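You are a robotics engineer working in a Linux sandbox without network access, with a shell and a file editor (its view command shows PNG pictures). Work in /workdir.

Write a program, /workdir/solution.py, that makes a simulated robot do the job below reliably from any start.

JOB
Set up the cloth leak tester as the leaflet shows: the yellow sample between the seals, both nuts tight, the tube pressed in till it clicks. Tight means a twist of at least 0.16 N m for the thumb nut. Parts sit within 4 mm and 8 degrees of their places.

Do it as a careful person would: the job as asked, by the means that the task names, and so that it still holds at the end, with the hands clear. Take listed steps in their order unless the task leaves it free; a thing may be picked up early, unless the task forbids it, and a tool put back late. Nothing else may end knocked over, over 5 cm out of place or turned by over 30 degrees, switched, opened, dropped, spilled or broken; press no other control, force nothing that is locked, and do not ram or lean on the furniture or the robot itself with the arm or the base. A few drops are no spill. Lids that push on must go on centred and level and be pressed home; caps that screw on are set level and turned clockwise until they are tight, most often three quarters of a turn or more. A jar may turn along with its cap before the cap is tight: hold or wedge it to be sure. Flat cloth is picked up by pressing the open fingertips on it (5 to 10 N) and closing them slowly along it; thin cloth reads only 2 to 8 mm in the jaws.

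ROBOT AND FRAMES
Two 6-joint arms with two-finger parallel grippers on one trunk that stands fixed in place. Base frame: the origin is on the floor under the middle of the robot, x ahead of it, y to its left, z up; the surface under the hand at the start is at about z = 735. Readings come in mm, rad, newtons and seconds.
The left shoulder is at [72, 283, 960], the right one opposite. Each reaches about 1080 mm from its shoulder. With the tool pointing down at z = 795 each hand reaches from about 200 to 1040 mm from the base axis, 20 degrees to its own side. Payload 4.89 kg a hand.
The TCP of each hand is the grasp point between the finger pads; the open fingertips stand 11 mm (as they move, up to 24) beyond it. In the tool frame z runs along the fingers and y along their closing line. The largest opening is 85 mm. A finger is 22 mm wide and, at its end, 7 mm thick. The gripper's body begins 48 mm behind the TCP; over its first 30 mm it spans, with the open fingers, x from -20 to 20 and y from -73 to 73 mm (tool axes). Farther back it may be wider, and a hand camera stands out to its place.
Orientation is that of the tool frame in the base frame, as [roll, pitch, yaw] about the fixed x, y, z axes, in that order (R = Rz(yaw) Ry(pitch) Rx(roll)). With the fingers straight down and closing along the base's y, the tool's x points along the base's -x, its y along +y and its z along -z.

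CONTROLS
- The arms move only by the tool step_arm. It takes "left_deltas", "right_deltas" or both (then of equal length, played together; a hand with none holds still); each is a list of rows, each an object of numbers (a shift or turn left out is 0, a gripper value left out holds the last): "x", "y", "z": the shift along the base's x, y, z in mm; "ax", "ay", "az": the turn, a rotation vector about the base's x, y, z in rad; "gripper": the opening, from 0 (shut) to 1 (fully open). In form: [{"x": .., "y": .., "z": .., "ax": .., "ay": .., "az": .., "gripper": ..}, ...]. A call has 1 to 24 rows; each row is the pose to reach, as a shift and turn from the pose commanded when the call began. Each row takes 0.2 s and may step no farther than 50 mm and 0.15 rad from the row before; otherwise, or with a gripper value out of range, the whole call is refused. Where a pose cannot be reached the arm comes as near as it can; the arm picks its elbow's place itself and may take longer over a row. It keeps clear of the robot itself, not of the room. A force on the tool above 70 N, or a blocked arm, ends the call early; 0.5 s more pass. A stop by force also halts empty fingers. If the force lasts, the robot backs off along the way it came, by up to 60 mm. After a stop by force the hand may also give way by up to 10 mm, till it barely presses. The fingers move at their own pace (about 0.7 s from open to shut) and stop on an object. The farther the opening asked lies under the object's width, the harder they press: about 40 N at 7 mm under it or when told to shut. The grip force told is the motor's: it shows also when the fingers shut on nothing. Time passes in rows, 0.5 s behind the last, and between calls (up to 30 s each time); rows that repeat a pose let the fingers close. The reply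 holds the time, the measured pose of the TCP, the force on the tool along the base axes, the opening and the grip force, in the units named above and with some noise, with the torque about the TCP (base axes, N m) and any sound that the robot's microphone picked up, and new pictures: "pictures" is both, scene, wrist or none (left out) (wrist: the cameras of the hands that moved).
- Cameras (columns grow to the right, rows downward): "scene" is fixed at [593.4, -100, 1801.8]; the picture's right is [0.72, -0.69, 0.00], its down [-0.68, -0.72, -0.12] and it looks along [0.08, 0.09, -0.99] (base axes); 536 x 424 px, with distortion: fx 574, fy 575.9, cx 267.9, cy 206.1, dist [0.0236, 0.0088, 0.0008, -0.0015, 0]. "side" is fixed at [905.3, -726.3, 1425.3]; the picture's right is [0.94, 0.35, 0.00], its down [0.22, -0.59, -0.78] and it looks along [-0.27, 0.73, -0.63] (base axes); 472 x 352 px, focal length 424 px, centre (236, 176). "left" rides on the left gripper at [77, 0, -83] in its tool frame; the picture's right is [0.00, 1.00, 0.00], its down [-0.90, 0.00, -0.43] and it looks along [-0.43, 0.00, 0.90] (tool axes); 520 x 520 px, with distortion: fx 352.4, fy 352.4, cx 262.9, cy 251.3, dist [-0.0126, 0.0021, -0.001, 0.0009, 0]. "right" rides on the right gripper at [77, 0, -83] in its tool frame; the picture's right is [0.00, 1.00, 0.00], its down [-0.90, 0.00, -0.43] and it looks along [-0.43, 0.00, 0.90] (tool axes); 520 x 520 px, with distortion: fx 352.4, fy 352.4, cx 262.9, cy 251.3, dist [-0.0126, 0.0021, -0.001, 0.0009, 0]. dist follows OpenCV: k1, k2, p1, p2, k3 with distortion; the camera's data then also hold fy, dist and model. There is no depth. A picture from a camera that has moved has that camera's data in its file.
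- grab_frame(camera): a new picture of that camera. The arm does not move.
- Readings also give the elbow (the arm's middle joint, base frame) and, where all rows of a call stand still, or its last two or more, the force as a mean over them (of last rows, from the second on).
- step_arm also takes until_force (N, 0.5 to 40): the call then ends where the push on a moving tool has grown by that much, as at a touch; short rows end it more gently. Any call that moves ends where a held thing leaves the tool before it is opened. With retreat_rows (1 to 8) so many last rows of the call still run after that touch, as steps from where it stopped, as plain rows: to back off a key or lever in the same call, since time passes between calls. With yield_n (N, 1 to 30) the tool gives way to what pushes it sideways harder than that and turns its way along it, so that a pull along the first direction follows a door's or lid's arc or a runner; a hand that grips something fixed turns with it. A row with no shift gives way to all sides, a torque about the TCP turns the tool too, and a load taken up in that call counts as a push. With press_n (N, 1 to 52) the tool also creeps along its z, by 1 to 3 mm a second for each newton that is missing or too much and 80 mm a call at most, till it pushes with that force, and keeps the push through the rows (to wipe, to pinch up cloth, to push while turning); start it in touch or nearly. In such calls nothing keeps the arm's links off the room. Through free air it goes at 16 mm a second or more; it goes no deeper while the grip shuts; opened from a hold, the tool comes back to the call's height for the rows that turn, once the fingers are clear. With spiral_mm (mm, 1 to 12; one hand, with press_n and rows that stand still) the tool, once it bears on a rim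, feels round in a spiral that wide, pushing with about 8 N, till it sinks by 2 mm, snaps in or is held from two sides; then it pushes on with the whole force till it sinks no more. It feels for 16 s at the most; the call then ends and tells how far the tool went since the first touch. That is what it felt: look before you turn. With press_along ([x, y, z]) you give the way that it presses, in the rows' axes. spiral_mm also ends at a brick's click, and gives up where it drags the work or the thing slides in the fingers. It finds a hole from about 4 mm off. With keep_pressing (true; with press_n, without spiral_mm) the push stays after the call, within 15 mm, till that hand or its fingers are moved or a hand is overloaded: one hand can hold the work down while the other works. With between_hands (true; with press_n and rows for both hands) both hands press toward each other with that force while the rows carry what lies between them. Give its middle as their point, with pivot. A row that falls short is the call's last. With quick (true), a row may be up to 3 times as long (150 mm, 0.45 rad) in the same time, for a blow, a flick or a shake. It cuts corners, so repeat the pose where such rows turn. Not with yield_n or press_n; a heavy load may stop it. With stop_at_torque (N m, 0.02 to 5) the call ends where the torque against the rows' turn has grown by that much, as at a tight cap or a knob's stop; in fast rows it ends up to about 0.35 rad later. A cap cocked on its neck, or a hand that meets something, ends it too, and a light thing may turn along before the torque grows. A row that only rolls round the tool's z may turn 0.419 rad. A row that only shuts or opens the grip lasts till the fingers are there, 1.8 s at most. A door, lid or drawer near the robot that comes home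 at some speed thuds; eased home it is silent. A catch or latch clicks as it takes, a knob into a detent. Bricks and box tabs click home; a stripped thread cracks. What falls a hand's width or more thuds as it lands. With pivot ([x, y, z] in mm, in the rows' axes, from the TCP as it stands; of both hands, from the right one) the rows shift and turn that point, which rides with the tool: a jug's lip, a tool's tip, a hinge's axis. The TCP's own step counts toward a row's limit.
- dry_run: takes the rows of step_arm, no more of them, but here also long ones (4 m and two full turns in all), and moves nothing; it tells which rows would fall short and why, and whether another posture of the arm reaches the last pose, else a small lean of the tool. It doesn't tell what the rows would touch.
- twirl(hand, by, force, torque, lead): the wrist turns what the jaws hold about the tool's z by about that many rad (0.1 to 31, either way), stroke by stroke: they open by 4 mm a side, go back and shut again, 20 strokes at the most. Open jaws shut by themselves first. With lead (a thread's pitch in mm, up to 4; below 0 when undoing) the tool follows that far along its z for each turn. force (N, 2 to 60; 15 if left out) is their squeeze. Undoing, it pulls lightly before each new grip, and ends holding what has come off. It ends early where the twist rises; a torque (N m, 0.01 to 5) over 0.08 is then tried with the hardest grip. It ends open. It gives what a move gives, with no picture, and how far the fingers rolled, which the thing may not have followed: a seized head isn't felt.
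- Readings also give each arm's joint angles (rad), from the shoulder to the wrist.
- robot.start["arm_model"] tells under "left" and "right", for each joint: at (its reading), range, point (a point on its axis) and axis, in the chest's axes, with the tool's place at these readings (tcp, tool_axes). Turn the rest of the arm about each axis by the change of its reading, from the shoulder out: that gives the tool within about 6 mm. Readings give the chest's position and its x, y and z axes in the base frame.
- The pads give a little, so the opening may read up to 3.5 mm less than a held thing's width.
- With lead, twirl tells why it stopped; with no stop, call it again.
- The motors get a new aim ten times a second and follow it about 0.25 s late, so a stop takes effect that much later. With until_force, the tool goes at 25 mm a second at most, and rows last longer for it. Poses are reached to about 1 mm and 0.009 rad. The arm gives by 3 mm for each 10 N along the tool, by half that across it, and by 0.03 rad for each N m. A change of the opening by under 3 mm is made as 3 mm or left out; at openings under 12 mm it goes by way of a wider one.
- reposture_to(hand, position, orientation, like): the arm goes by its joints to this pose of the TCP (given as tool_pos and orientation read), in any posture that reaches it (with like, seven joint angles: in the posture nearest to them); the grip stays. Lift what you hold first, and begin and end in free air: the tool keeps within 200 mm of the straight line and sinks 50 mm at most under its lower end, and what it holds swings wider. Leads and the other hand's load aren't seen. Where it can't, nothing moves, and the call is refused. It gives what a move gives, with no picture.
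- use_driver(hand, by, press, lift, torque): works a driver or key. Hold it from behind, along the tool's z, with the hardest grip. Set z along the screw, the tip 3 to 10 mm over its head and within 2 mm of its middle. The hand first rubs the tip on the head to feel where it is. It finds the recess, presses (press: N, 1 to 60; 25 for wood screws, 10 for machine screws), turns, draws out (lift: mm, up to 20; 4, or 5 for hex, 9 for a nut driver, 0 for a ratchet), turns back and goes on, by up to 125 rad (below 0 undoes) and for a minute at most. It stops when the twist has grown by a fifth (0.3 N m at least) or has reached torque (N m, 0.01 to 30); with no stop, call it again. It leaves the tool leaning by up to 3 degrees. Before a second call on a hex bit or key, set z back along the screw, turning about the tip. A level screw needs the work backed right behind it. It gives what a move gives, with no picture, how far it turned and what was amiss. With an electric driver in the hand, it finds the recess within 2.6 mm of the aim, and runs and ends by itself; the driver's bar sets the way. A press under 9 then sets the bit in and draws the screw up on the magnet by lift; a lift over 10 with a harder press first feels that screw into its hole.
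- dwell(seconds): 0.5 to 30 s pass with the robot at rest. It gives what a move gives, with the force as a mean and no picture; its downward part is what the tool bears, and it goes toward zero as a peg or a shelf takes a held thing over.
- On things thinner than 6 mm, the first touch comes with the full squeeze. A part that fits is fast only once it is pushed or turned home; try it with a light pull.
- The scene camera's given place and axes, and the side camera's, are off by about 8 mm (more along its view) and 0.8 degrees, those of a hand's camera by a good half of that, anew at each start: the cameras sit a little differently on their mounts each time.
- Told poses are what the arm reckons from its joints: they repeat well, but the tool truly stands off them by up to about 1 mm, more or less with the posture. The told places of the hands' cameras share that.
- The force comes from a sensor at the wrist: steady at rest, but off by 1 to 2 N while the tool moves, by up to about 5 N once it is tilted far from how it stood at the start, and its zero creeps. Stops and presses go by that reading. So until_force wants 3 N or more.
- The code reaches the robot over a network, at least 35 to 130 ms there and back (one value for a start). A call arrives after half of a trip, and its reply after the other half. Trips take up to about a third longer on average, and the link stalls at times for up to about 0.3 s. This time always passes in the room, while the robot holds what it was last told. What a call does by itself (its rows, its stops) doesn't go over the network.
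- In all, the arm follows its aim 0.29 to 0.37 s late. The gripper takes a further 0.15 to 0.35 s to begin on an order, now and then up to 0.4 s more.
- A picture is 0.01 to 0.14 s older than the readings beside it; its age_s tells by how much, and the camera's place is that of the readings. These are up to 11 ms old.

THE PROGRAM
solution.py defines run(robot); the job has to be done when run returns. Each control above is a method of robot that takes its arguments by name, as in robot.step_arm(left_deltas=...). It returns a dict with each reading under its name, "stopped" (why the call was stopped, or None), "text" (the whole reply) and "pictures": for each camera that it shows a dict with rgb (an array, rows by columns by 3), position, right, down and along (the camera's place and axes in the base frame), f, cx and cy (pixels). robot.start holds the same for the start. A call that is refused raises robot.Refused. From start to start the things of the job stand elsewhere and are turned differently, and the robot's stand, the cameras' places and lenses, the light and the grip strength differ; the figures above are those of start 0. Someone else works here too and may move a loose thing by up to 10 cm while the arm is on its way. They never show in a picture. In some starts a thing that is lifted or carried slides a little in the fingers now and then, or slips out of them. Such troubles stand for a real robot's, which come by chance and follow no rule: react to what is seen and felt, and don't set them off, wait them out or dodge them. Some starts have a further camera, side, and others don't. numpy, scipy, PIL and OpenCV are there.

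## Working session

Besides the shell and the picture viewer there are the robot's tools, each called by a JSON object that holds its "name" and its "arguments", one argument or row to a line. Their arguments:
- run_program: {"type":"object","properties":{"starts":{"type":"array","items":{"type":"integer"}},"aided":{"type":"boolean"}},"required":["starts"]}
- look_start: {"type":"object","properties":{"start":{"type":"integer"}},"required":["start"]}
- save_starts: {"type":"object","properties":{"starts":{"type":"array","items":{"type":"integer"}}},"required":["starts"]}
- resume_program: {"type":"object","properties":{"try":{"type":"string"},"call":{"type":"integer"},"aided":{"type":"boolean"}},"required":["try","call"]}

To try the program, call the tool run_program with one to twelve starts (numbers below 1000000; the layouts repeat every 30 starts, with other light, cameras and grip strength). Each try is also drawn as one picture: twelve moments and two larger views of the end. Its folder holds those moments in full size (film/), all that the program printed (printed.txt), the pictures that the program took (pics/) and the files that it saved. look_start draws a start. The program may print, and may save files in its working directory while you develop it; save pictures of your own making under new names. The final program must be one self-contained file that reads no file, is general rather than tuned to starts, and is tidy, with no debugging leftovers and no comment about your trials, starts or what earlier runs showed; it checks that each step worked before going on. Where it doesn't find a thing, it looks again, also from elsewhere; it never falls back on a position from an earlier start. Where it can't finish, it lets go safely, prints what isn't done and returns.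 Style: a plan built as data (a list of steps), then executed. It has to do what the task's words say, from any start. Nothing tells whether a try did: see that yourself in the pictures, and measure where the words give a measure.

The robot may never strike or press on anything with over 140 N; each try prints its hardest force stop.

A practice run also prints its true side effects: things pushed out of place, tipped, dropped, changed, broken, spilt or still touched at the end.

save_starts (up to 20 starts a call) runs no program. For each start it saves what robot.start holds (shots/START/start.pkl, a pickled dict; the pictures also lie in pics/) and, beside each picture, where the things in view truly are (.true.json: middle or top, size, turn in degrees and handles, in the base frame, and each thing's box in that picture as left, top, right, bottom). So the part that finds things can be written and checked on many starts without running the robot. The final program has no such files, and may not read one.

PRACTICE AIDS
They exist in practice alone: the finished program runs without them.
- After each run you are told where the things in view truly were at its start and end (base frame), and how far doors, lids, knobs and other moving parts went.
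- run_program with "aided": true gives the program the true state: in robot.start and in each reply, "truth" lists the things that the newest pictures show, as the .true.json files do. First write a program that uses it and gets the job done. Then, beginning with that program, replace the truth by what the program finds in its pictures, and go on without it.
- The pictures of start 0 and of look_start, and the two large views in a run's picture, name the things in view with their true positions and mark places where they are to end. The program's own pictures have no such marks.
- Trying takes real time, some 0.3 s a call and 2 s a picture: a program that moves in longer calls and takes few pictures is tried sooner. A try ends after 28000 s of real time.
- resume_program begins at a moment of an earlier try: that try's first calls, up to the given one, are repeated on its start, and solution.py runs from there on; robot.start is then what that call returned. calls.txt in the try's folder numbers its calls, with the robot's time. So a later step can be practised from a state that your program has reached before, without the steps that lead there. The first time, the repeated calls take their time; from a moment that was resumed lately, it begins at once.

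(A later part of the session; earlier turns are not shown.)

```bash
cd /workdir; cat src/65_grasp.py src/70_job.py; sed -n 1,240p src/80_run.py
```

```text
# ------------------------------------------------------------------------------------------ grasps

LIFT = 32           # takes any part clear of its holder


@dataclass(eq=False)
class Hold:
    """A way to hold a shape: the tool's pose in the shape's frame."""
    tool: np.ndarray
    cost: float


@lru_cache(maxsize=None)
def holds(shape):
    """The holds across a shape's y, best first: upright, deep and on the middle of the pads."""
    low, high = shape.grip[1:]
    pad = grid(np.linspace(-11, 11, 89), [0], fingertip(shape.held_width) - np.linspace(0, 20, 81))
    found = []
    asides = (0, 5, -5, 9, -9) if shape.round else (0, 20, -20, 40, -40)
    for tilt, (rank, tip), aside in product(np.radians(range(-90, 91, 10)), enumerate(shape.tips), asides):
        points = carry(pointing(0, tilt), pad)
        rise = tip - points[:, 2].min()
        touching = points[(points[:, 2] + rise >= low) & (points[:, 2] + rise <= high)]
        offset = aside - touching[:, 0].mean()
        contact = touching[np.abs(touching[:, 0] + offset) < (0.3 if shape.round else FAR), 2]
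        if len(contact) and np.ptp(contact) >= min(0.45 * (high - low), 9):
            cost = shape.lean * abs(tilt) + 0.3 * rank + 0.9 * abs(aside) / max(asides)
            found.append(Hold(shifted(pointing(0, tilt), (offset, 0, rise)), cost))
    if shape.fallen and not shape.reversible:
        overturn = frame((low + high) * Z, turn(PI * Y))
        found += [Hold(overturn @ hold.tool, hold.cost) for hold in found]
    return sorted(found, key=lambda hold: hold.cost)


def alike(shape, pose):
    """The poses in which the shape lies just as it does in this one."""
    count = 24 if shape.round else 2
    poses = pose @ spun(Z, np.arange(count) * 2 * PI / count)
    return np.concatenate([poses, poses @ frame(shape.height * Z, turn(PI * Y))]) if shape.reversible else poses


def squared(thing, board):
    """The thing's pose, spun about its own axis if it is round, so that its y is level."""
    axis = thing.pose[:3, 2]
    if not thing.shape.round:
        return thing.pose
    side = unit(np.cross(Z, axis)) if abs(axis[2]) < 0.998 else board[:3, 1]
    front = unit(np.cross(side, axis))
    return frame(thing.pose[:3, 3], np.c_[front, np.cross(axis, front), axis])


def lanes(tools, rise, back=0):
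    """For each tool pose the way out: straight up by `rise`, then back along the fingers."""
    ups = np.r_[0, np.linspace(6, rise, 1 + int(rise / 14))]
    stops = [shifted(tools, up * Z) for up in ups]
    return np.stack(stops + [stops[-1] @ frame(-share * back * Z) for share in (0.5, 1) if back], -3)


@dataclass(eq=False)
class Way:
    """A way for the hand to get at a thing, or to put it down."""
    pose: np.ndarray        # the thing's pose
    lane: np.ndarray        # tool poses, from the one at the thing outward
    opening: float
    cost: float


def best_way(arm, thing, poses, tool, rise, back=0):
    """The best way to come at the thing, in one of these poses, with the tool at `tool` in its frame."""
    width = thing.shape.grip[0]
    poses = poses[(poses @ tool)[:, 2, 2] < -0.3]
    ways = lanes(poses @ tool, rise, back)
    obstacles = arm.world.obstacles(thing.name)
    for room, extra in ((14, 0), (7, 0.3)) if len(poses) else ():
        costs = arm.rate(ways, (width + room, thing.shape.held_width), obstacles) + extra
        for i in np.argsort(costs)[:np.count_nonzero(costs < np.inf)][:4]:
            if arm.rate(ways[i:i + 1], [width + room], [thing.at(poses[i])])[0] < np.inf:
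                return Way(poses[i], ways[i], width + room, costs[i])
    return None


def plan_grasp(arm, thing, goals, rise):
    """The way to take the thing with which it can best be put in one of the goal poses."""
    poses, best, enough = alike(thing.shape, squared(thing, arm.world.board)), None, np.inf
    for hold in holds(thing.shape):
        least = best.cost if best else np.inf
        if hold.cost > min(enough, least - 0.3):
            break
        take = best_way(arm, thing, poses, hold.tool, LIFT, 60)
        put = take and hold.cost + take.cost < least and best_way(arm, thing, goals, hold.tool, rise)
        if put and hold.cost + take.cost + put.cost < least:
            best = replace(take, cost=hold.cost + take.cost + put.cost)
            enough = min(enough, hold.cost + take.cost + 0.25)
    return best


def plan_rest(arm):
    """The way to put the load down on a free place of the board: upright if it can be, else as it comes."""
    world, load = arm.world, arm.load
    balls, tool = hand_balls(int(load.shape.held_width)), inverse(load.pose)
    rests = world.rests(load.shape, sorted((0, *(tilt for tilt in load.shape.fallen if tilt > 0.5))), 1)
    for rest, most in [(rest, 8) for rest in rests] + [(load.shape.grounded(DOWN @ load.pose), FAR)]:
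        fall = max(1.5 - (carry(rest @ tool, balls[:, :3])[:, 2] - balls[:, 3]).min(), 0)
        way = fall < most and best_way(arm, load, shifted(world.free_rests(load, rest), fall * Z), tool, 40)
        if way:
            return way
    return None


def plan_press(arm, tube, opening=14):
    """The way to set both fingertips on the tube's rim."""
    yaws, tilts = grid(np.radians(np.arange(0, 360, 15)), span(0.5, 0.1)).T
    tips = np.c_[11 * np.sign(tilts), 0 * tilts, np.full(len(tilts), fingertip(opening))]
    rim = carry(tube.pose, [tube.shape.height * Z])[0]
    ways = lanes(shifted(pointing(yaws, tilts) @ frame(-tips), rim), 15)
    costs = arm.rate(ways, [opening], arm.world.obstacles(tube.name)) + 3 * np.abs(tilts)
    return Way(tube.pose, ways[costs.argmin()], opening, costs.min()) if costs.min() < np.inf else None


# ---------------------------------------------------------------------------------------- the plan

@dataclass(frozen=True)
class Step:
    action: str         # the method of Job that carries it out
    part: str
    shape: Shape
    host: str           # what the part goes onto
    seat: tuple         # where its foot ends up, in the host's frame
    depth: float        # how far it is guided before it gets there
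    slack: float = 2.5  # how far above its seat it may be left by this step
    drop: float = 0     # how far it may sink by itself, if the fingertips touch down before it does
    pecks: int = 1      # at how many spots it is brought down, if it is caught
    spirals: int = 3    # and how often it feels round about at each

    @property
    def rise(self):
        """From how high above its seat the part is brought down."""
        return max(self.depth + 10, 40)


PLAN = [
    Step("put", "cup", CUP, "base", (0, 0, 17), 4.5),
    Step("put", "sleeve 1", SLEEVE, "base", (RODS[0], 0, 15.3), 108),
    Step("put", "sleeve 2", SLEEVE, "base", (RODS[1], 0, 15.3), 108),
    Step("put", "well plate", WELL_PLATE, "base", (0, 0, 70.5), 52.5),
    Step("put", "seal 1", SEAL, "well plate", (0, 0, 8.5), 21, slack=3.5, drop=2),
    Step("put", "hoop", HOOP, "well plate", (0, 0, 14.7), 15),
    Step("put", "seal 2", SEAL, "well plate", (0, 0, 23.7), 6, slack=3.5, drop=2),
    Step("put", "clamp plate", CLAMP_PLATE, "base", (0, 0, 100.5), 22.5),
    Step("put", "nut 1", NUT, "base", (RODS[0], 0, 108.5), 14.5, slack=11),
    Step("tighten", "nut 1", NUT, "base", (RODS[0], 0, 108.5), 14.5),
    Step("put", "nut 2", NUT, "base", (RODS[1], 0, 108.5), 14.5, slack=11),
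    Step("tighten", "nut 2", NUT, "base", (RODS[1], 0, 108.5), 14.5),
    Step("tighten", "nut 1", NUT, "base", (RODS[0], 0, 108.5), 14.5),
    Step("put", "tube", TUBE, "clamp plate", (0, 0, 8.5), 15.5, slack=5, pecks=19, spirals=0),
    Step("press", "tube", TUBE, "clamp plate", (0, 0, 8.5), 15.5),
    Step("put", "funnel", FUNNEL, "tube", (0, 0, 129), 21, slack=3.5),
]
PUTS = {step.part: step for step in PLAN if step.action == "put"}

ATTEMPTS = 10           # at each step
SEARCHES = 3            # for a part that is nowhere to be seen
EASY = 1.3              # up to this cost of a way, the other arm is not asked
PITCH = 1.25            # of the rods' thread
TIGHT = 0.27            # N m to which the nuts are turned; the job asks for 0.16
PUSHES = (22, 36, 50)   # N with which the tube is pressed, until it clicks
STRAIGHT_DOWN = [0, 0, -1]
PECKS = [spun(Z, (spot + ring / 2) * PI / 3)[:3, 0] * radius
         for ring, radius in enumerate((0, 1.1, 1.9, 2.2)) for spot in range(6 if radius else 1)]


class Job:
    """Carries out the plan with one arm at a time, while the other one is parked out of the way."""

    def __init__(self, robot):
        self.robot, self.world = robot, World()
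        self.arm, self.idle = Arm(robot, "right", self.world), Arm(robot, "left", self.world)
        self.seated = {}    # the step that put each part in, and how far above its seat it is

    # ---- the two arms

    def calibrate_camera(self, views, side=0):
        """Finds how the camera of the arm at work sits, from these views of the base and some closer ones."""
        world, base = self.world, self.world.base
        sides = (0, 0.45), (PI / 2, 0), (0, -0.45), (-PI / 2, 0), (3, 0)
        close = self.pictures([(base.middle - 20 * Z, 280, side + yaw, tilt) for yaw, tilt in sides])
        tester = base.topped([world.things[part] for part in self.seated])
        loose = [thing for thing in world.others("base") if thing.name not in self.seated]
        self.place_tester(base.at(calibrate(tester, views + close, self.arm.mount, loose)))
        self.arm.is_calibrated = True

    def swap(self):
        """Parks the arm at work and brings in the other one."""
        self.arm.travel(PARKED, FULL_OPENING)
        self.arm, self.idle = self.idle, self.arm
        if not self.arm.is_calibrated:
            try:
                self.calibrate_camera(self.pictures([(self.world.base.middle, 420, yaw, 0) for yaw in (0, PI / 2)]))
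            except Trouble:
                self.swap()
                self.idle.is_fit = False
                raise

    def choose(self, plan):
        """The way that the plan gives for the arm at work; or for the other one, if it does much better."""
        way = plan(self.arm)
        if not way or way.cost > EASY and self.idle.is_fit:
            other = plan(self.idle)
            if other and (not way or other.cost < way.cost - 0.5):
                self.swap()
                return other
        return way

    # ---- finding things

    def pictures(self, outlooks):
        """Views of targets, each from a distance and a side; those that cannot be taken are left out."""
        views, ahead = [], turn_of(self.world.board[:3, :3])[2] + PI / 2
        for target, distance, yaw, tilt in outlooks:
            with suppress(NoWay):
                self.arm.travel(self.arm.outlook(target, distance, pointing(ahead + yaw, tilt)), FULL_OPENING)
                views.append(self.arm.look())
        if not views:
            raise NoWay("the camera cannot be brought to look there")
        return views

    def survey(self, number):
        """Views of the whole table, from other places each time."""
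        spot = self.world.spot
        if self.arm.side != "right":
            self.swap()
        if number % 2 == 0:
            return self.pictures([(spot(x, 0), 480, 0, 0.1 * number) for x in (-360, -120, 120, 360)])
        places = [(x, -90) for x in (450, 225, 0, -225, -450)] + [(x, 130) for x in (-450, -225, 0, 225, 450)]
        return self.pictures([(spot(x, y), 350, number * PI / 2, 0) for x, y in places])

    def get_bearings(self, attempt):
        """Finds the board, the way the hand camera sits, and the parts."""
        world = self.world
        scenes = [View(self.robot.start["pictures"]["scene"])]
        if attempt:
            self.arm.travel(TUCKED)
            scenes.append(View(self.robot.grab_frame(camera="scene")["pictures"]["scene"]))
        world.board[:] = find_board(scenes, BOARD_TOP)
        self.idle.travel(PARKED)
        views = self.survey(attempt)
        base = world.search("base", BASE, views, world.spot(0, 20), 60)
        if not base or base.match < MAYBE:
            raise Trouble("the tester's base was not found")
        world.things["base"] = base
        self.calibrate_camera(views, attempt)
        world.board[:] = world.base.pose @ inverse(BASE_ON_BOARD)
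        for step in sorted(PUTS.values(), key=lambda step: -step.shape.half.prod()):
            thing = world.find(step.part, step.shape, views)
            if thing:
                world.things[step.part] = thing

    def take_stock(self):
        """Looks again for the parts that are missing or in doubt, so that none is left in the hand's way unknown."""
        for step in PUTS.values():
            thing = self.world.things.get(step.part)
            if thing and thing.match < SURE + 0.08:
                self.world.lose(thing)
        for step in PUTS.values():
            if step.part not in self.world.things:
                with suppress(Trouble):
                    self.persist(lambda attempt: self.locate(step), 1)

    def look_closely(self, step, around, radius, side):
        """The best guess at a part near a point, seen from three sides. It may be caught on the way to its seat."""
        world = self.world
        around = np.r_[around[:2], world.ground(around[None], step.part)[0] + 15]
        sides = (0, 0.2), (1.9, 0), (-1.9, 0)
        views = self.pictures([(around, 200 + radius, side + yaw, tilt) for yaw, tilt in sides])
        guesses = [world.find(step.part, step.shape, views, around, radius)]
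        if step.host in world.things and norm(self.seat(step)[:2, 3] - around[:2]) < radius:
            thing, others = Thing(step.part, step.shape, self.seat(step)), world.others(step.part)
            caught = seek(thing, views, grid(span(3, 1), span(3, 1), np.arange(step.depth + 6)), SEATED, others)
            guesses.append(world.refine(caught, views))
        return best_of(guesses)

    def leads(self, step):
        """Places where a part may be, each with a radius: where it was last, then what shows all over the table."""
        if step.part in self.world.lost:
            yield self.world.lost[step.part], 130
        shun = []
        for number in range(3):
            views = self.survey(number)
            for _ in range(2):
                guess = self.world.find(step.part, step.shape, views, shun=shun)
                if not guess:
                    break
                shun.append(guess.middle)
                yield guess.middle, 50

    def locate(self, step):
        """Follows the leads until one of them is convincing; the more have failed, the less it takes."""
        best = None
        for number, (place, radius) in enumerate(self.leads(step)):
            with suppress(NoWay):
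                best = best_of([best, self.look_closely(step, place, radius, number)])
            if best and best.match > max(GOOD - 0.04 * number, SURE):
                break
        if not best or best.match < SURE:
            raise Missing(f"the {step.part} is nowhere to be seen")
        self.world.things[step.part] = best

    def follow(self, name, view):
        """Brings a part and its neighbours up to date from a picture; any of them may have been moved."""
        world = self.world
        old = world.things[name]
        thing = world.refine(old, [*old.views, view])
        unmoved = agreement(thing, [view], world.others(name))
        if unmoved < GOOD:
            moved = world.refine(old, [view])
            if moved.match < GOOD:
                moved = best_of([moved, world.find(name, old.shape, [view], old.middle, 120)])
            if unmoved < max(moved.match - 0.2, SURE - 0.08) or thing.match < SURE:
                thing = moved
        if thing.match < SURE:
            world.lose(old)
            raise Trouble(f"the {name} is not where it was")
        world.things[name] = thing
        for other in world.others(name):
            if other.name not in ("base", *self.seated) and norm(other.middle - thing.middle) < 200:
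                if fit(other, [view], RESTING, world.others(other.name)).match < SURE:
                    moved = world.search(other.name, other.shape, [view], thing.middle, 90)
                    if moved and moved.match > GOOD and norm(moved.middle - other.middle) < 120:
                        world.things[other.name] = moved

    # ---- the tester as it grows

    def seat(self, step):
        return self.world.things[step.host].pose @ frame(step.seat)

    def goal(self, step):
        """The pose down to which the hand must be able to bring the part."""
        return shifted(self.seat(step), step.drop * Z)

    def height(self, step, thing):
        """How far the part is above its seat, and how far it is off to the side or out of true there."""
        pose = inverse(self.seat(step)) @ thing.pose
        middle = carry(pose, [thing.shape.middle])[0] - thing.shape.middle
        return middle[2], norm(middle[:2]) + 40 * thing.at(pose).tilt

    def place_tester(self, base):
        self.world.things["base"] = base
        for part, (step, height) in self.seated.items():
            self.world.things[part].pose = self.seat(step) @ frame(height * Z)

    def sight_host(self, step, view):
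        """Brings the tester up to date from a picture, so that the seat is known as this view has it."""
        world, arm = self.world, self.arm
        for name in dict.fromkeys(["base", step.host]):
            others = [other for other in world.others(name) if other.name != step.part]
            others += [arm.held if arm.load else world.things[step.part]]
            seen = fit(world.things[name], [view], STANDING, others, reaches=(3, 2.5, 2, 2))
            if seen.match > SURE and name == "base":
                self.place_tester(seen)
            elif seen.match > SURE:
                world.things[name] = seen

    def review(self, target):
        """Views of a point on the tester from three sides. The tester is sought if it is not where it was."""
        views = self.pictures([(target, 220, yaw, 0.2) for yaw in (0, 1.9, -1.9)])
        base, others = self.world.base, self.world.others("base")
        seen = seek(base, views, grid(span(5, 0.5), span(5, 0.5), [0]), STANDING, others)
        if seen.match < SURE:
            shifts, turns = grid(span(110, 1.5), span(110, 1.5), [0]), grid([0], [0], span(0.4, 0.04))
            seen = seek(base, views, shifts, (3, 3, 0.3, 0.0005, 0.0005, 0.05), others, turns=turns)
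        if seen.match > SURE:
            self.place_tester(seen)
        return views

    def sight_seated(self, step, views):
        """The part as it shows at its seat, or a little above it."""
        thing = Thing(step.part, step.shape, self.seat(step))
        shifts = grid([0], [0], np.arange(-1, max(step.slack, 3) + 1, 0.5))
        return seek(thing, views, shifts, SEATED, self.world.others(step.part), reaches=(3, 2.5, 2, 2))

    def is_seated(self, step, thing):
        height, offset = self.height(step, thing)
        return -3 < height < step.slack and offset < 4

    def verify(self, step):
        """Looks whether the part sits where it should; from elsewhere too, if the first look leaves doubt."""
        view = self.arm.look()
        self.sight_host(step, view)
        thing = self.sight_seated(step, [view])
        if thing.match < SURE + 0.08 or not self.is_seated(step, thing):
            thing = self.sight_seated(step, self.review(thing.middle))
        if thing.match < SURE - 0.05 or not self.is_seated(step, thing):
            self.seated.pop(step.part, None)
            self.world.lose(thing)
            raise Trouble(f"the {step.part} does not sit where it should")
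        height = self.height(step, thing)[0] if step.slack > 4 else 0
        self.seated[step.part] = step, height
        self.world.things[step.part] = thing.at(self.seat(step) @ frame(height * Z))
```

```bash
cd /workdir; sed -n 240,520p src/80_run.py
```

```text
    # ---- handling

    def plan_pick(self, step):
        """The way to take the part: for its seat, or else for a rest from which it can be taken anew."""
        world, thing = self.world, self.world.things[step.part]
        aims = [(alike(step.shape, self.goal(step)), step.rise)]
        tilts = [0] + [tilt for tilt in sorted(step.shape.fallen) if 0.5 < tilt < thing.tilt + 0.3]
        aims += [(world.free_rests(thing, rest), 40) for rest in world.rests(step.shape, tilts, 1)]
        for goals, rise in aims:
            way = self.choose(lambda arm: plan_grasp(arm, thing, goals, rise))
            if way:
                return way
        world.lose(thing)
        raise Trouble(f"there is no way to take the {step.part}")

    def approach(self, step):
        """Brings the hand over the part, and after it if it is not where it was. Gives the way down to it."""
        way = self.plan_pick(step)
        for _ in range(5):
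            self.arm.travel(way.lane[-1], FULL_OPENING)
            self.follow(step.part, self.arm.look())
            way = self.plan_pick(step)
            distance, angle = apart(self.arm.pose, way.lane[-1])
            if distance < 12 and angle < 0.15:
                return way
        raise Trouble(f"the {step.part} does not stay in one place")

    def pick_up(self, step):
        way = self.approach(step)
        world, arm, tool = self.world, self.arm, inverse(way.pose) @ way.lane[0]
        if arm.play(through([arm.pose, *way.lane[::-1]], 4.5), way.opening, until_force=8):
            raise Trouble(f"the fingers met something on their way to the {step.part}")
        thing, views, others = Thing(step.part, step.shape.plain, way.pose), [arm.look()], world.others(step.part)
        thing = best_of([seek(thing, views, grid(span(half, 0.5), span(half, 0.5), [0]), FLANKED, others)
                         for half in (0, 5)])
        if thing.match < SURE - 0.1:
            raise Trouble(f"the {step.part} is not between the fingers")
        grasp = shifted(thing.pose @ tool, -step.shape.sink * Z)
        if apart(arm.pose, grasp)[0] > 0.7:
            arm.glide(grasp, 2)
        offset = (inverse(thing.pose @ tool) @ arm.pose)[:3, 3] * (1, 0, 1)
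        arm.rest(step.shape.grip[0] - step.shape.squeeze)
        if abs(arm.read("width") - step.shape.held_width) > 4.5 or not arm.is_gripping:
            raise Trouble(f"the fingers did not get the {step.part}")
        arm.load = Thing(step.part, step.shape, inverse(tool @ frame(offset)))
        if arm.play(through([arm.pose, shifted(arm.pose, LIFT * Z)], 8)):
            raise Trouble(f"the {step.part} did not come along")
        self.sight_load(arm.look())

    def sight_load(self, view):
        """Brings the pose of the part in the fingers up to date, if the picture shows it well enough."""
        arm, shape = self.arm, self.arm.load.shape
        held = replace(arm.held, shape=replace(shape, clear=shape is TUBE))
        axes, others = arm.pose[:3, :3], self.world.others(held.name)
        pivot = arm.pose @ frame((fingertip(arm.opening) - 8) * Z)
        widths = arm.read("width") - np.array([1, 0.2, 1.8]) if shape.squash else [shape.grip[0]]
        squashes = [np.diag([1, width / shape.grip[0], 1, 1]) for width in widths]
        best = (SURE - 0.1, arm.load)
        for angles, slides, doubt in SLIDES:
            swung = pivot @ spun(Y, angles) @ inverse(pivot) @ held.pose
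            shifts = grid(slides, [0], slides) @ axes.T
            scores = np.array([scan(held.at(pose @ squashes[0]), [view], shifts) for pose in swung])
            which, shift = np.unravel_index(scores.argmax(), scores.shape)
            for squash in squashes:
                start = held.at(shifted(swung[which], shifts[shift]) @ squash)
                seen = fit(start, [view], doubt, others, axes, (3, 2.5, 2, 2) if doubt is GRIPPED else REACHES)
                pose = seen.pose @ inverse(squash)
                moved = norm(carry(pose, shape.hull) - carry(held.pose, shape.hull)).max()
                merit = seen.match - min(0.008 * moved, 0.15)
                best = max(best, (merit, arm.load.at(inverse(arm.pose) @ pose)), key=lambda pair: pair[0])
            if best[0] > GOOD:
                break
        arm.load = best[1]

    def lower(self, gap, slow_from=0):
        """Goes straight down from `gap` above a seat until the part touches; slowly where it is likely to."""
        heights = [gap]
        while heights[-1] > -6 or len(heights) < 3:
            heights.append(heights[-1] - (1.2 if heights[-1] < 7 or heights[-1] > slow_from else 4))
        self.arm.play(shifted(self.arm.pose, np.outer(np.array(heights[1:]) - gap, Z)), until_force=6)

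    def feel(self, step):
        """Feels the part down into its seat, round about where it is caught on an edge. Tells whether it got there."""
        arm = self.arm
        for spirals in range(step.spirals + 1):
            if spirals:
                arm.rest(press_n=9, spiral_mm=1 + spirals, press_along=STRAIGHT_DOWN)
            self.lower(self.height(step, arm.held)[0], step.depth - 18)
            if spirals or not -2 < self.height(step, arm.held)[0] < step.slack - 0.5:
                self.sight_load(arm.look())
            height, offset = self.height(step, arm.held)
            if height < step.slack - 0.5 or offset > 5:
                break
        return height < step.slack - 0.5

    def insert(self, step, way):
        """Lines the part up over its seat and brings it down, each time a little aside of the try before.

        Tells whether it got there; if not, the part is over its seat again.
        """
        arm, turn_in_seat, over = self.arm, inverse(self.goal(step)) @ way.pose, (step.depth + 3) * Z
        start = self.line_up(step) @ turn_in_seat @ inverse(arm.load.pose)
        distance, angle = apart(way.lane[0], shifted(start, step.drop * Z))
        if distance > 7 or angle > 0.06:
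            return False
        arm.glide(shifted(start, over), 4)
        for aside in PECKS[:step.pecks]:
            miss = (self.line_up(step) - arm.held.pose @ inverse(turn_in_seat))[:3, 3] + over + aside
            if norm(miss[:2]) > 8:
                break
            if norm(miss[:2]) > 0.2:
                arm.glide(shifted(arm.pose, miss), 2)
            if self.feel(step):
                return True
            arm.rise(max(step.depth + 4 - self.height(step, arm.held)[0], 5))
        arm.rise(way.lane[-1][2, 3] - arm.pose[2, 3])
        return False

    def line_up(self, step):
        """Looks at the part in the fingers and at its seat. Gives the seat."""
        view = self.arm.look()
        self.sight_load(view)
        self.sight_host(step, view)
        return self.seat(step)

    def deliver(self, step):
        """Takes the part in the fingers to its seat and lets it go there. Tells whether that worked."""
        arm = self.arm
        for _ in range(4):
            way = best_way(arm, arm.load, alike(step.shape, self.goal(step)), inverse(arm.load.pose), step.rise)
            if not way:
                break
            arm.convey(way.lane[-1])
            if self.insert(step, way):
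                self.let_go(way)
                return True
        return False

    def let_go(self, way):
        arm = self.arm
        self.world.things[arm.load.name], arm.load = arm.held, None
        arm.rest(way.opening)
        if arm.rise(way.lane[-1][2, 3] - way.lane[0][2, 3]):
            raise Trouble("the hand did not come free")

    def set_down(self):
        """Puts the part in the fingers down on a free place of the board."""
        arm = self.arm
        way = plan_rest(arm)
        if not way:
            raise Trouble(f"there is no place to put the {arm.load.name} down")
        arm.convey(way.lane[-1])
        self.lower(arm.pose[2, 3] - way.lane[0][2, 3])
        self.let_go(way)

    # ---- the steps

    def put(self, step):
        """Brings the part to its seat, by way of other places and holds where that is needed."""
        self.world.sounds.clear()
        for _ in range(4):
            if not self.arm.load:
                if step.part not in self.world.things:
                    self.locate(step)
                if self.is_seated(step, self.world.things[step.part]):
                    return self.verify(step)
                self.pick_up(step)
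            if self.deliver(step):
                return self.verify(step)
            self.set_down()
            self.review(self.seat(step)[:3, 3])
        raise Trouble(f"no hold on the {step.part} gets it to its seat")

    def tighten(self, step):
        """Runs the nut down its rod until it takes the twist, looking after each go how far it has come."""
        nut, hold = self.world.things[step.part], holds(step.shape)[0]
        way = self.choose(lambda arm: best_way(arm, nut, alike(nut.shape, nut.pose), hold.tool, 22))
        if not way:
            raise Trouble(f"the hand cannot get over the {step.part}")
        arm, loose, stopped = self.arm, replace(step, slack=step.depth), None
        arm.travel(way.lane[-1], way.opening)
        for _ in range(7):
            view = arm.look()
            self.sight_host(step, view)
            nut = self.sight_seated(loose, [view])
            height = self.height(step, nut)[0] if nut.match > SURE else self.seated[step.part][1]
            self.seated[step.part] = step, height
            if stopped:
                break
            centred = self.seat(step)[:3, 3] + (max(height, 0) + hold.tool[2, 3]) * Z
            upright = frame(centred, swing(arm.pose[:3, 2], -Z) @ arm.pose[:3, :3])
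            if arm.play(through([arm.pose, upright], 3), until_force=8):
                raise Trouble(f"the fingers met something on their way to the {step.part}")
            angle = float(2 * PI * np.clip(height / PITCH + 1, 1, 4.9))
            stopped = arm.command("twirl", hand=arm.side, by=angle, force=15, torque=TIGHT, lead=PITCH)["stopped"]
        arm.rise(40)
        if not stopped or "twist" not in stopped or height > step.slack:
            raise Trouble(f"the {step.part} did not come tight")
        self.verify(step)

    def press(self, step):
        """Presses on the tube's rim with the fingertips, harder each time, until it clicks."""
        world, tube = self.world, self.world.things[step.part]
        way = self.choose(lambda arm: plan_press(arm, tube))
        if not way:
            raise Trouble(f"the hand cannot get over the {step.part}")
        arm, touch, rim = self.arm, way.lane[0], [step.shape.height * Z]
        arm.travel(way.lane[-1], way.opening)
        seen = fit(tube, [arm.look()], (1, 1, 0.5, 0.02, 0.02, 0.01), world.others(step.part))
        if seen.match > SURE:
            touch = shifted(touch, (carry(seen.pose, rim) - carry(way.pose, rim))[0])
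        arm.glide(shifted(touch, 4 * Z), 4)
        if not arm.play(through([arm.pose, shifted(touch, -5 * Z)], 1), until_force=5):
            raise Trouble(f"the fingers missed the {step.part}")
        for push in PUSHES:
            if not self.has_clicked():
                arm.rest(rows=8, press_n=push, press_along=STRAIGHT_DOWN)
        arm.rise(35)
        arm.rest(FULL_OPENING)
        if not self.has_clicked():
            raise Trouble(f"the {step.part} did not click")
        self.verify(step)

    def has_clicked(self):
        return any("snap" in sound or "click" in sound for sound in self.world.sounds)

    def carry_out(self, step):
        if step.action != "put" and step.part not in self.seated:
            self.put(PUTS[step.part])
        getattr(self, step.action)(step)

    def recover(self):
        """Gets the hand up and clear, with its part if it still has it."""
        arm = self.arm
        arm.rest(None if arm.load else arm.opening + 12)
        if arm.pose[2, 3] < self.world.board[2, 3] + 330:
            arm.rise(30 if arm.load else 125)

    def persist(self, action, attempts=ATTEMPTS):
        """Tries an action until it works, with the hand brought clear after each failure."""
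        searches = 0
        for attempt in range(attempts):
            try:
                return action(attempt)
            except Trouble as trouble:
                print(f"Trouble: {trouble}")
                with suppress(Trouble):
                    self.recover()
                searches += isinstance(trouble, Missing)
                if searches == SEARCHES:
                    break
        raise Trouble("too many attempts have failed")

    def withdraw(self):
        """Puts down what is still in the fingers and takes the hand away from the work."""
        if self.arm.load:
            self.set_down()
        self.arm.travel(TUCKED, FULL_OPENING)


def run(robot):
    job, left = Job(robot), list(PLAN)
    try:
        job.persist(job.get_bearings)
        job.take_stock()
        while left:
            job.persist(lambda attempt: job.carry_out(left[0]))
            left.pop(0)
    except Trouble:
        print("Not done:", ", ".join(f"{step.action} the {step.part}" for step in left))
    try:
        job.persist(lambda attempt: job.withdraw(), 3)
    except Trouble:
        print("Not done: taking the hand clear")
```

```bash
cd /workdir; cat lg.sh; ./lg.sh 021_start161 100 130 220; cat /tmp/t40.txt
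```

```text
#!/bin/bash
# lg.sh run from-pattern to-pattern
sed -n "/$2/,/$3/p" runs/$1/log.txt | grep -E '=====|spiral|STOP|!!!|seated [a-z]|lowered|follow|heard|twirl|  -- (sw|set|rev|sur)|found|DROP|pick |fit.pick' | grep -v "===== carry" | sed -E 's/ w[0-9]+ / /; s/\{[^}]*\}//; s/ d \[[^]]*\]//; s/F \[[^]]*\]//; s/; trying again//; s/ +/ /g' | cut -c1-${4:-120}
 seated well plate 0.82 [-0. 0.3]
 follow seal 1 0.79 [-160.3 104.7 11. ] tilt 0
 fit[pick_up] seal 1 0.81 tool deg [ 0. -0.1 0. ]
109 t293 4r err [-0.5 0.3 -0.1] z 809.7 w 25.7 0.1 STOP row 4: the held thing left the tool 
!!! Trouble: the seal 1 slipped out of the fingers
 found 0.84 [-160.3 104.9 11.2] tilt 0
 follow seal 1 0.84 [-160.2 104.8 11.4] tilt 0
 fit[pick_up] seal 1 0.84 tool deg [-0. -0. -0.]
125 t333 4r err [ 0.1 -0.4 -0.7] z 809.1 w 25.9 0.1 STOP row 4: the held thing left the tool 
!!! Trouble: the seal 1 slipped out of the fingers
239 t623 13r err [0.2 0. 7.5] z 863.4 w 55.9 26.1 STOP row 10: force 
 lowered to [ -0.06 0.33 100.86]
 seated clamp plate 0.82 [0. 0.6]
 seated nut 1 0.60 [5.2 0.7]
270 t816 twirl err [-0.3 1.9 -1.3] z 885.8 w 44.0 0.0 fingers rolled: 15.708 | strokes: 6
 seated nut 1 0.59 [2.2 0.6]
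273 t864 twirl err [-0.7 0.1 -0.4] z 883.9 w 43.2 0.0 STOP the twist at the wrist rose to the torque asked for fingers rolled: 6.702 | strokes: 5
 seated nut 1 0.65 [0. 0.5]
 seated nut 1 0.73 [0.1 0.7]
 follow nut 2 0.84 [ 179.2 -124. 8.5] tilt 0
 fit[pick_up] nut 2 0.72 tool deg [-0. 0. -0.]
290 t899 20r err [-0.6 -0.9 14.2] z 891.1 w 28.9 28.0 STOP row 10: force 
 lowered to [ 58.56 -0.08 115.71]
 seated nut 2 0.73 [8.3 0.3]
 seated nut 2 0.70 [8.1 0.2]
297 t974 twirl err [-0.5 0.6 -4. ] z 886.5 w 44.0 0.2 fingers rolled: 18.326 | strokes: 7
 seated nut 2 0.72 [5.2 0.4]
300 t1039 twirl err [-0.3 0.4 -3.5] z 884.0 w 44.0 0.0 fingers rolled: 15.708 | strokes: 6
 seated nut 2 0.69 [2.2 0.4]
303 t1087 twirl err [-0.9 0.4 -0.1] z 884.0 w 43.2 0.1 STOP the twist at the wrist rose to the torque asked for fingers rolled: 6.615 | strokes: 5
 seated nut 2 0.66 [0.4 0.2]
 seated nut 2 0.72 [0.6 0.4]
 seated nut 1 0.71 [0.5 0.5]
310 t1130 twirl err [0.3 0.4 0.1] z 882.7 w 43.2 0.0 STOP the twist at the wrist rose to the torque asked for fingers rolled: 2.496 | strokes: 5
327 t1169 20r err [0.3 0. 7.5] z 1004.8 w 24.0 31.3 STOP row 18: force 
 lowered to [ -0.06 1.18 110.59]
 seated tube 0.73 [1.6 0.3]
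334 t1180 9r err [0.3 0.1 4.3] z 1030.0 w 14.0 0.0 STOP row 8: force 
336 t1186 8r err [ 0. 0. -0.5] z 1029.0 w 12.4 12.4 heard: snap
337 t1187 7r err [ -0.3 0.1 -25.1] z 1038.9 w 14.0 0.2 STOP row 4: the held thing left the tool 
 seated tube 0.74 [0.3 0.1]
 follow funnel 0.76 [357. 33.6 30.9] tilt 0
 fit[pick_up] funnel 0.80 tool deg [ 0. -0.1 0. ]
355 t1229 12r err [-0.3 0.4 6.5] z 1048.0 w 54.3 18.0 STOP row 11: force 
 lowered to [ -0.26 0.46 238.45]
 seated funnel 0.85 [0.8 0.6]
0 L 25 tube [80. 90. 75.] tilt 0 r rests 0 ok 0s
1 L 14 clamp plate [ 43. -23.  27.] tilt 0 r rests 0 ok 6s
2 L 25 well plate [-223.  -97.   15.] tilt 0 r rests 0 ok 0s
3 L 24 cup [-125. -108.   22.] tilt 180 r rests 4 FAIL no hold on the cup gets it to its seat 95s
```

```bash
cd /workdir; cat harness.py; cat t40.py
```

```text
"""dev logging around the robot"""
import sys, pickle, re, time, json, traceback
import numpy as np
import core
from core import *
np.set_printoptions(suppress=True,linewidth=220,precision=2)
DROP={}; SEED=0
LOG=None; T0=time.time()
def log(*a):
    global LOG
    if LOG is None: LOG=open('log.txt','a')
    print(*a,file=LOG,flush=True)
STD=('t:','left_','right_','chest','right joints allow','left joints allow','stopped')
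def short(t):
    return re.sub(r'; the commanded pose.*','',t).replace('stopped in ','').replace(' (right hand)','').replace('the force on the tool changed by as much as was asked','force')
class Spy:
    def __init__(s,robot):
        s.r=robot; s.start=robot.start; s.Refused=robot.Refused; s.last=robot.start; s.n=0; s.job=None; s.truth=robot.start.get('truth')
    def meddle(s,name,k):
        '''practice only: opens the fingers part way through a carry'''
        arm=s.job.arm
        if not arm.load: s.left=None; return
        if name!='step_arm' or len(k)>1: return
        if s.__dict__.get('left') is None:
            rng=s.__dict__.setdefault('rng',np.random.default_rng(int(s.start['pictures']['scene']['rgb'].sum())+SEED))
            seen=s.__dict__.setdefault('seen',set()); n=arm.load.name
            p=DROP.get(n.split()[0],DROP.get('*',0)) if n not in seen else 0; seen.add(n)
            s.left=rng.uniform(40,340) if rng.random()<p else 1e9
        rows=k[arm.side+'_deltas']; P=np.array([[0,0,0]]+[[r[a] for a in 'xyz'] for r in rows]); gone=np.cumsum(norm(np.diff(P,axis=0)))
        if gone[-1]>s.left:
            i=int(np.searchsorted(gone,s.left)); del rows[i+2:]
            for r in rows[max(i-1,0):]: r['gripper']=min(arm.load.shape.grip[0]+12,85)/85
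            rows+=[dict(rows[-1])]*min(2,24-len(rows))
            log('   DROP',arm.load.name,'at',board_xyz(s.job,arm.held.middle+P[min(i+1,len(P)-1)]))
        s.left-=gone[-1]
    def __getattr__(s,name):
        fn=getattr(s.r,name)
        def call(**k):
            s.n+=1
            if DROP: s.meddle(name,k)
            try: rep=fn(**k)
            except s.r.Refused as e:
                log(s.n,name,'REFUSED',e); raise
            if rep.get('truth'): s.truth=rep['truth']
            if 'right_tool_pos' not in rep: log(s.n,name); return rep
            h='left' if 'left_deltas' in k or k.get('hand')=='left' else 'right'
            p0=np.array(s.last[h+'_tool_pos']); p=np.array(rep[h+'_tool_pos'])
            rows=k.get(h+'_deltas'); opt={a:b for a,b in k.items() if 'deltas' not in a}
            d=np.array([rows[-1][a] for a in 'xyz']) if rows else np.zeros(3)
            g=rows[-1].get('gripper') if rows else None
            extra=' | '.join(l for l in rep['text'].split('\n') if l and not l.startswith(STD+('stops so','hardest')))
            log(f"{s.n}{'L' if h=='left' else ''} t{rep['t']:.0f} w{time.time()-T0:.0f}",name if name!='step_arm' else f'{len(rows or [])}r',opt or '','' if g is None else f'g{g*85:.0f}','d',d.round(1),'err',(p-p0-d).round(1),'z',p[2],'F',np.array(rep[h+'_wrist_force']),'w',rep[h+'_width'],rep[h+'_grasp_force'],('STOP '+short(rep['stopped'])) if rep['stopped'] else '',extra[:400])
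            s.last=rep
            return rep
        return call
def board_xyz(job,p): return carry(inverse(job.world.board),[p])[0].round(1)
def wrap(cls,name,after):
    old=getattr(cls,name)
    def new(*a,**k):
        r=old(*a,**k); after(r,*a,**k); return r
    setattr(cls,name,new)
def install(robot):
    spy=Spy(robot); shots=[]
    def looked(v,arm):
        shots.append(1)
        pickle.dump(dict(pic=v.picture,pose=arm.pose,opening=arm.opening,mount=arm.mount.copy(),side=arm.side,mounts={a.side:(a.mount.copy(),a.is_calibrated) for a in (spy.job.arm,spy.job.idle)},lost=dict(arm.world.lost),board=arm.world.board.copy(),
            things={n:t.pose.copy() for n,t in arm.world.things.items() if t},load=arm.load and (arm.load.name,arm.load.pose.copy()),truth=spy.truth,seated={n:(PLAN.index(x[0]) if x[0] in PLAN else None,x[1]) for n,x in spy.job.seated.items()}),open(f'v{spy.n:03d}.pkl','wb'))
    wrap(Arm,'look',looked)
    oldfit=core.fit; depth=[0]
    def fit_(thing,views,doubt,*a,**k):
        r=oldfit(thing,views,doubt,*a,**k)
        caller=sys._getframe(1).f_code.co_name
        if caller in('<listcomp>','<genexpr>','seek'): caller=sys._getframe(2).f_code.co_name
        if caller not in('seek','refine','calibrate','follow','<listcomp>','sight_load'):
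            Rt=spy.job.arm.pose[:3,:3]
            log(f'   fit[{caller}]',thing.name,'%.2f'%r.match,'tool d',((r.middle-thing.middle)@Rt).round(2),'deg',np.degrees(turn_of(r.pose[:3,:3]@thing.pose[:3,:3].T)@Rt).round(1))
        return r
    core.fit=fit_
    for name in ('carry_out','locate','set_down','recover','look_closely','swap','survey','review'):
        def deco(old,name):
            def new(self,*a,**k):
                log('=====' if name=='carry_out' else '  --',name,*[getattr(x,'action','')+' '+x.part for x in a if hasattr(x,'part')]); return old(self,*a,**k)
            return new
        setattr(Job,name,deco(getattr(Job,name),name))
    wrap(Job,'get_bearings',lambda r,j,*a:log('board',j.world.board[:3,3],'mount',j.arm.mount[:3,3],' '.join(f'{n}:{t.match:.2f}' for n,t in j.world.things.items())))
    wrap(Job,'calibrate_camera',lambda r,j,*a:log('   calibrated',j.arm.side,j.arm.mount[:3,3],np.degrees(turn_of(j.arm.mount[:3,:3])),j.world.base.pose[:3,3]))
    wrap(Job,'plan_pick',lambda r,j,st:log('   pick',j.arm.side,'cost %.1f'%r.cost,'hand tilt %.0f'%np.degrees(angle_between(r.lane[0][:3,2],-Z)),'hold tilt %.0f'%np.degrees(angle_between(r.lane[0][:3,2],-r.pose[:3,2]))) if r.cost>0.9 else 0)
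    wrap(Job,'follow',lambda r,j,n,v:log('   follow',n,'%.2f'%j.world.things[n].match,board_xyz(j,j.world.things[n].middle),'tilt %.0f'%np.degrees(j.world.things[n].tilt)))
    wrap(Job,'look_closely',lambda r,*a:log('   found',r and '%.2f %s tilt %.0f'%(r.match,board_xyz(a[0],r.middle),np.degrees(r.tilt))))
    wrap(Job,'sight_seated',lambda r,j,s,v:log('   seated',s.part,'%.2f'%r.match,np.round(j.height(s,r),1)))
    wrap(Job,'lower',lambda r,j,*a:log('   lowered to',(inverse(j.world.base.pose)@j.arm.held.pose)[:3,3]))
    oldsl=Job.sight_load
    def sl(j,v):
        a=j.arm.held; oldsl(j,v); b=j.arm.held; Rt=j.arm.pose[:3,:3]
        log('   load',a.name,'%.2f'%agreement(b,[v],j.world.others(a.name)),'d',((b.middle-a.middle)@Rt).round(2),'deg',np.degrees(turn_of(b.pose[:3,:3]@a.pose[:3,:3].T)@Rt).round(1))
    Job.sight_load=sl
    oldinit=Job.__init__
    def init(self,robot): oldinit(self,robot); spy.job=self
    Job.__init__=init
    def say(*a): print(f't{spy.last["t"]:.0f}',*a); log('!!!',*a)
    core.print=say
    return spy

def restore(robot,path):
    """a job with the state saved at a look"""
    spy=install(robot); job=spy.job=Job(spy); d=pickle.load(open(path,'rb')); W=job.world
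    if d.get('side')=='left': job.arm,job.idle=job.idle,job.arm
    for a in (job.arm,job.idle):
        if 'mounts' in d: a.mount[:],a.is_calibrated=d['mounts'][a.side]
    W.lost=d.get('lost',{}); job.arm.is_calibrated=True
    W.board[:]=d['board']; job.arm.mount[:]=d['mount']; shapes={s.part:s.shape for s in PLAN}; shapes['base']=BASE
    for n,p in d['things'].items(): W.things[n]=Thing(n,shapes[n],p)
    job.seated={n:(PLAN[x[0]],x[1]) for n,x in d.get('seated',{}).items()}
    if d['load']: job.arm.load=Thing(d['load'][0],shapes[d['load'][0]],d['load'][1])
    return job
def resume(robot,run,call):
    import devutil
    if 'arm_model' not in robot.start:
        s=devutil.start(int(run.split('start')[1])); robot.start['arm_model']=s['arm_model']; robot.start.setdefault('chest position',s['chest position'])
    return restore(robot,f'/workdir/runs/{run}/v{call:03d}.pkl')
"""kinematic test of fallen/moved parts"""
import sys,time,fake,t6,pickle
from core import *
np.set_printoptions(suppress=True,precision=1)
def case(seed):
    rng=np.random.default_rng(seed); i=int(rng.integers(30)); name=rng.choice(['cup','sleeve 1','well plate','seal 1','hoop','clamp plate','nut 1','tube','tube','funnel','funnel'])
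    f=fake.Fake(i); f.shape=None; J=f.job=Job(f); W=t6.world(i); J.world.board[:]=W.board; J.world.things=W.things; W=J.world
    J.arm.is_calibrated=J.idle.is_calibrated=True; J.idle.travel(PARKED); J.arm.travel(TUCKED)
    for s in PUTS.values():
        if s.part==name: break
        W.things[s.part]=Thing(s.part,s.shape,J.seat(s)); J.seated[s.part]=s,0
    if name not in W.things: return None
    t=W.things[name]; S=s.shape
    for _ in range(200):
        share=rng.choice([0,rng.random()]); p=t.middle+share*(W.base.middle-t.middle)+np.r_[rng.uniform(-80,80,2),0]
        tilt=rng.choice([0]+[x for x in S.fallen if x>.5]*2)
        pose=shifted(S.grounded(spun(Z,rng.uniform(0,6.3))@spun(Y,tilt)),np.r_[p[:2],W.ground(p[None],name)[0]])
        c=Thing(name,S,pose); pts=np.vstack([carry(pose,S.hull),c.middle])
        hold=W.obstacles()[1]
        if W.is_possible(c,0.3) and W.obstacles()[0].distance(pts).min()>-.3 and hold.distance(pts).min()>0 and c.distance(carry(W.board,np.array(HOLDERS.solids[:,:3]))).min()>3: break
    else: return None
    W.things[name]=c; f.shape=S
    return J,s,i,c
if __name__=='__main__':
  for seed in (range(int(sys.argv[1]),int(sys.argv[2])) if len(sys.argv)==3 else map(int,sys.argv[2:])):
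    x=case(seed)
    if not x: continue
    J,s,i,c=x; t0=time.time(); n=[0]; old=J.set_down
    def sd(): n[0]+=1; old()
    J.set_down=sd
    def loc(step): raise Trouble('lost')
    J.locate=loc
    try: J.put(s); r='ok'
    except Trouble as e: r='FAIL '+str(e)
    print(seed,'L',i,s.part,carry(inverse(J.world.board),[c.middle])[0].round(),'tilt %.0f'%np.degrees(c.tilt),J.arm.side[0],'rests',n[0],r,'%.0fs'%(time.time()-t0),flush=True)
```

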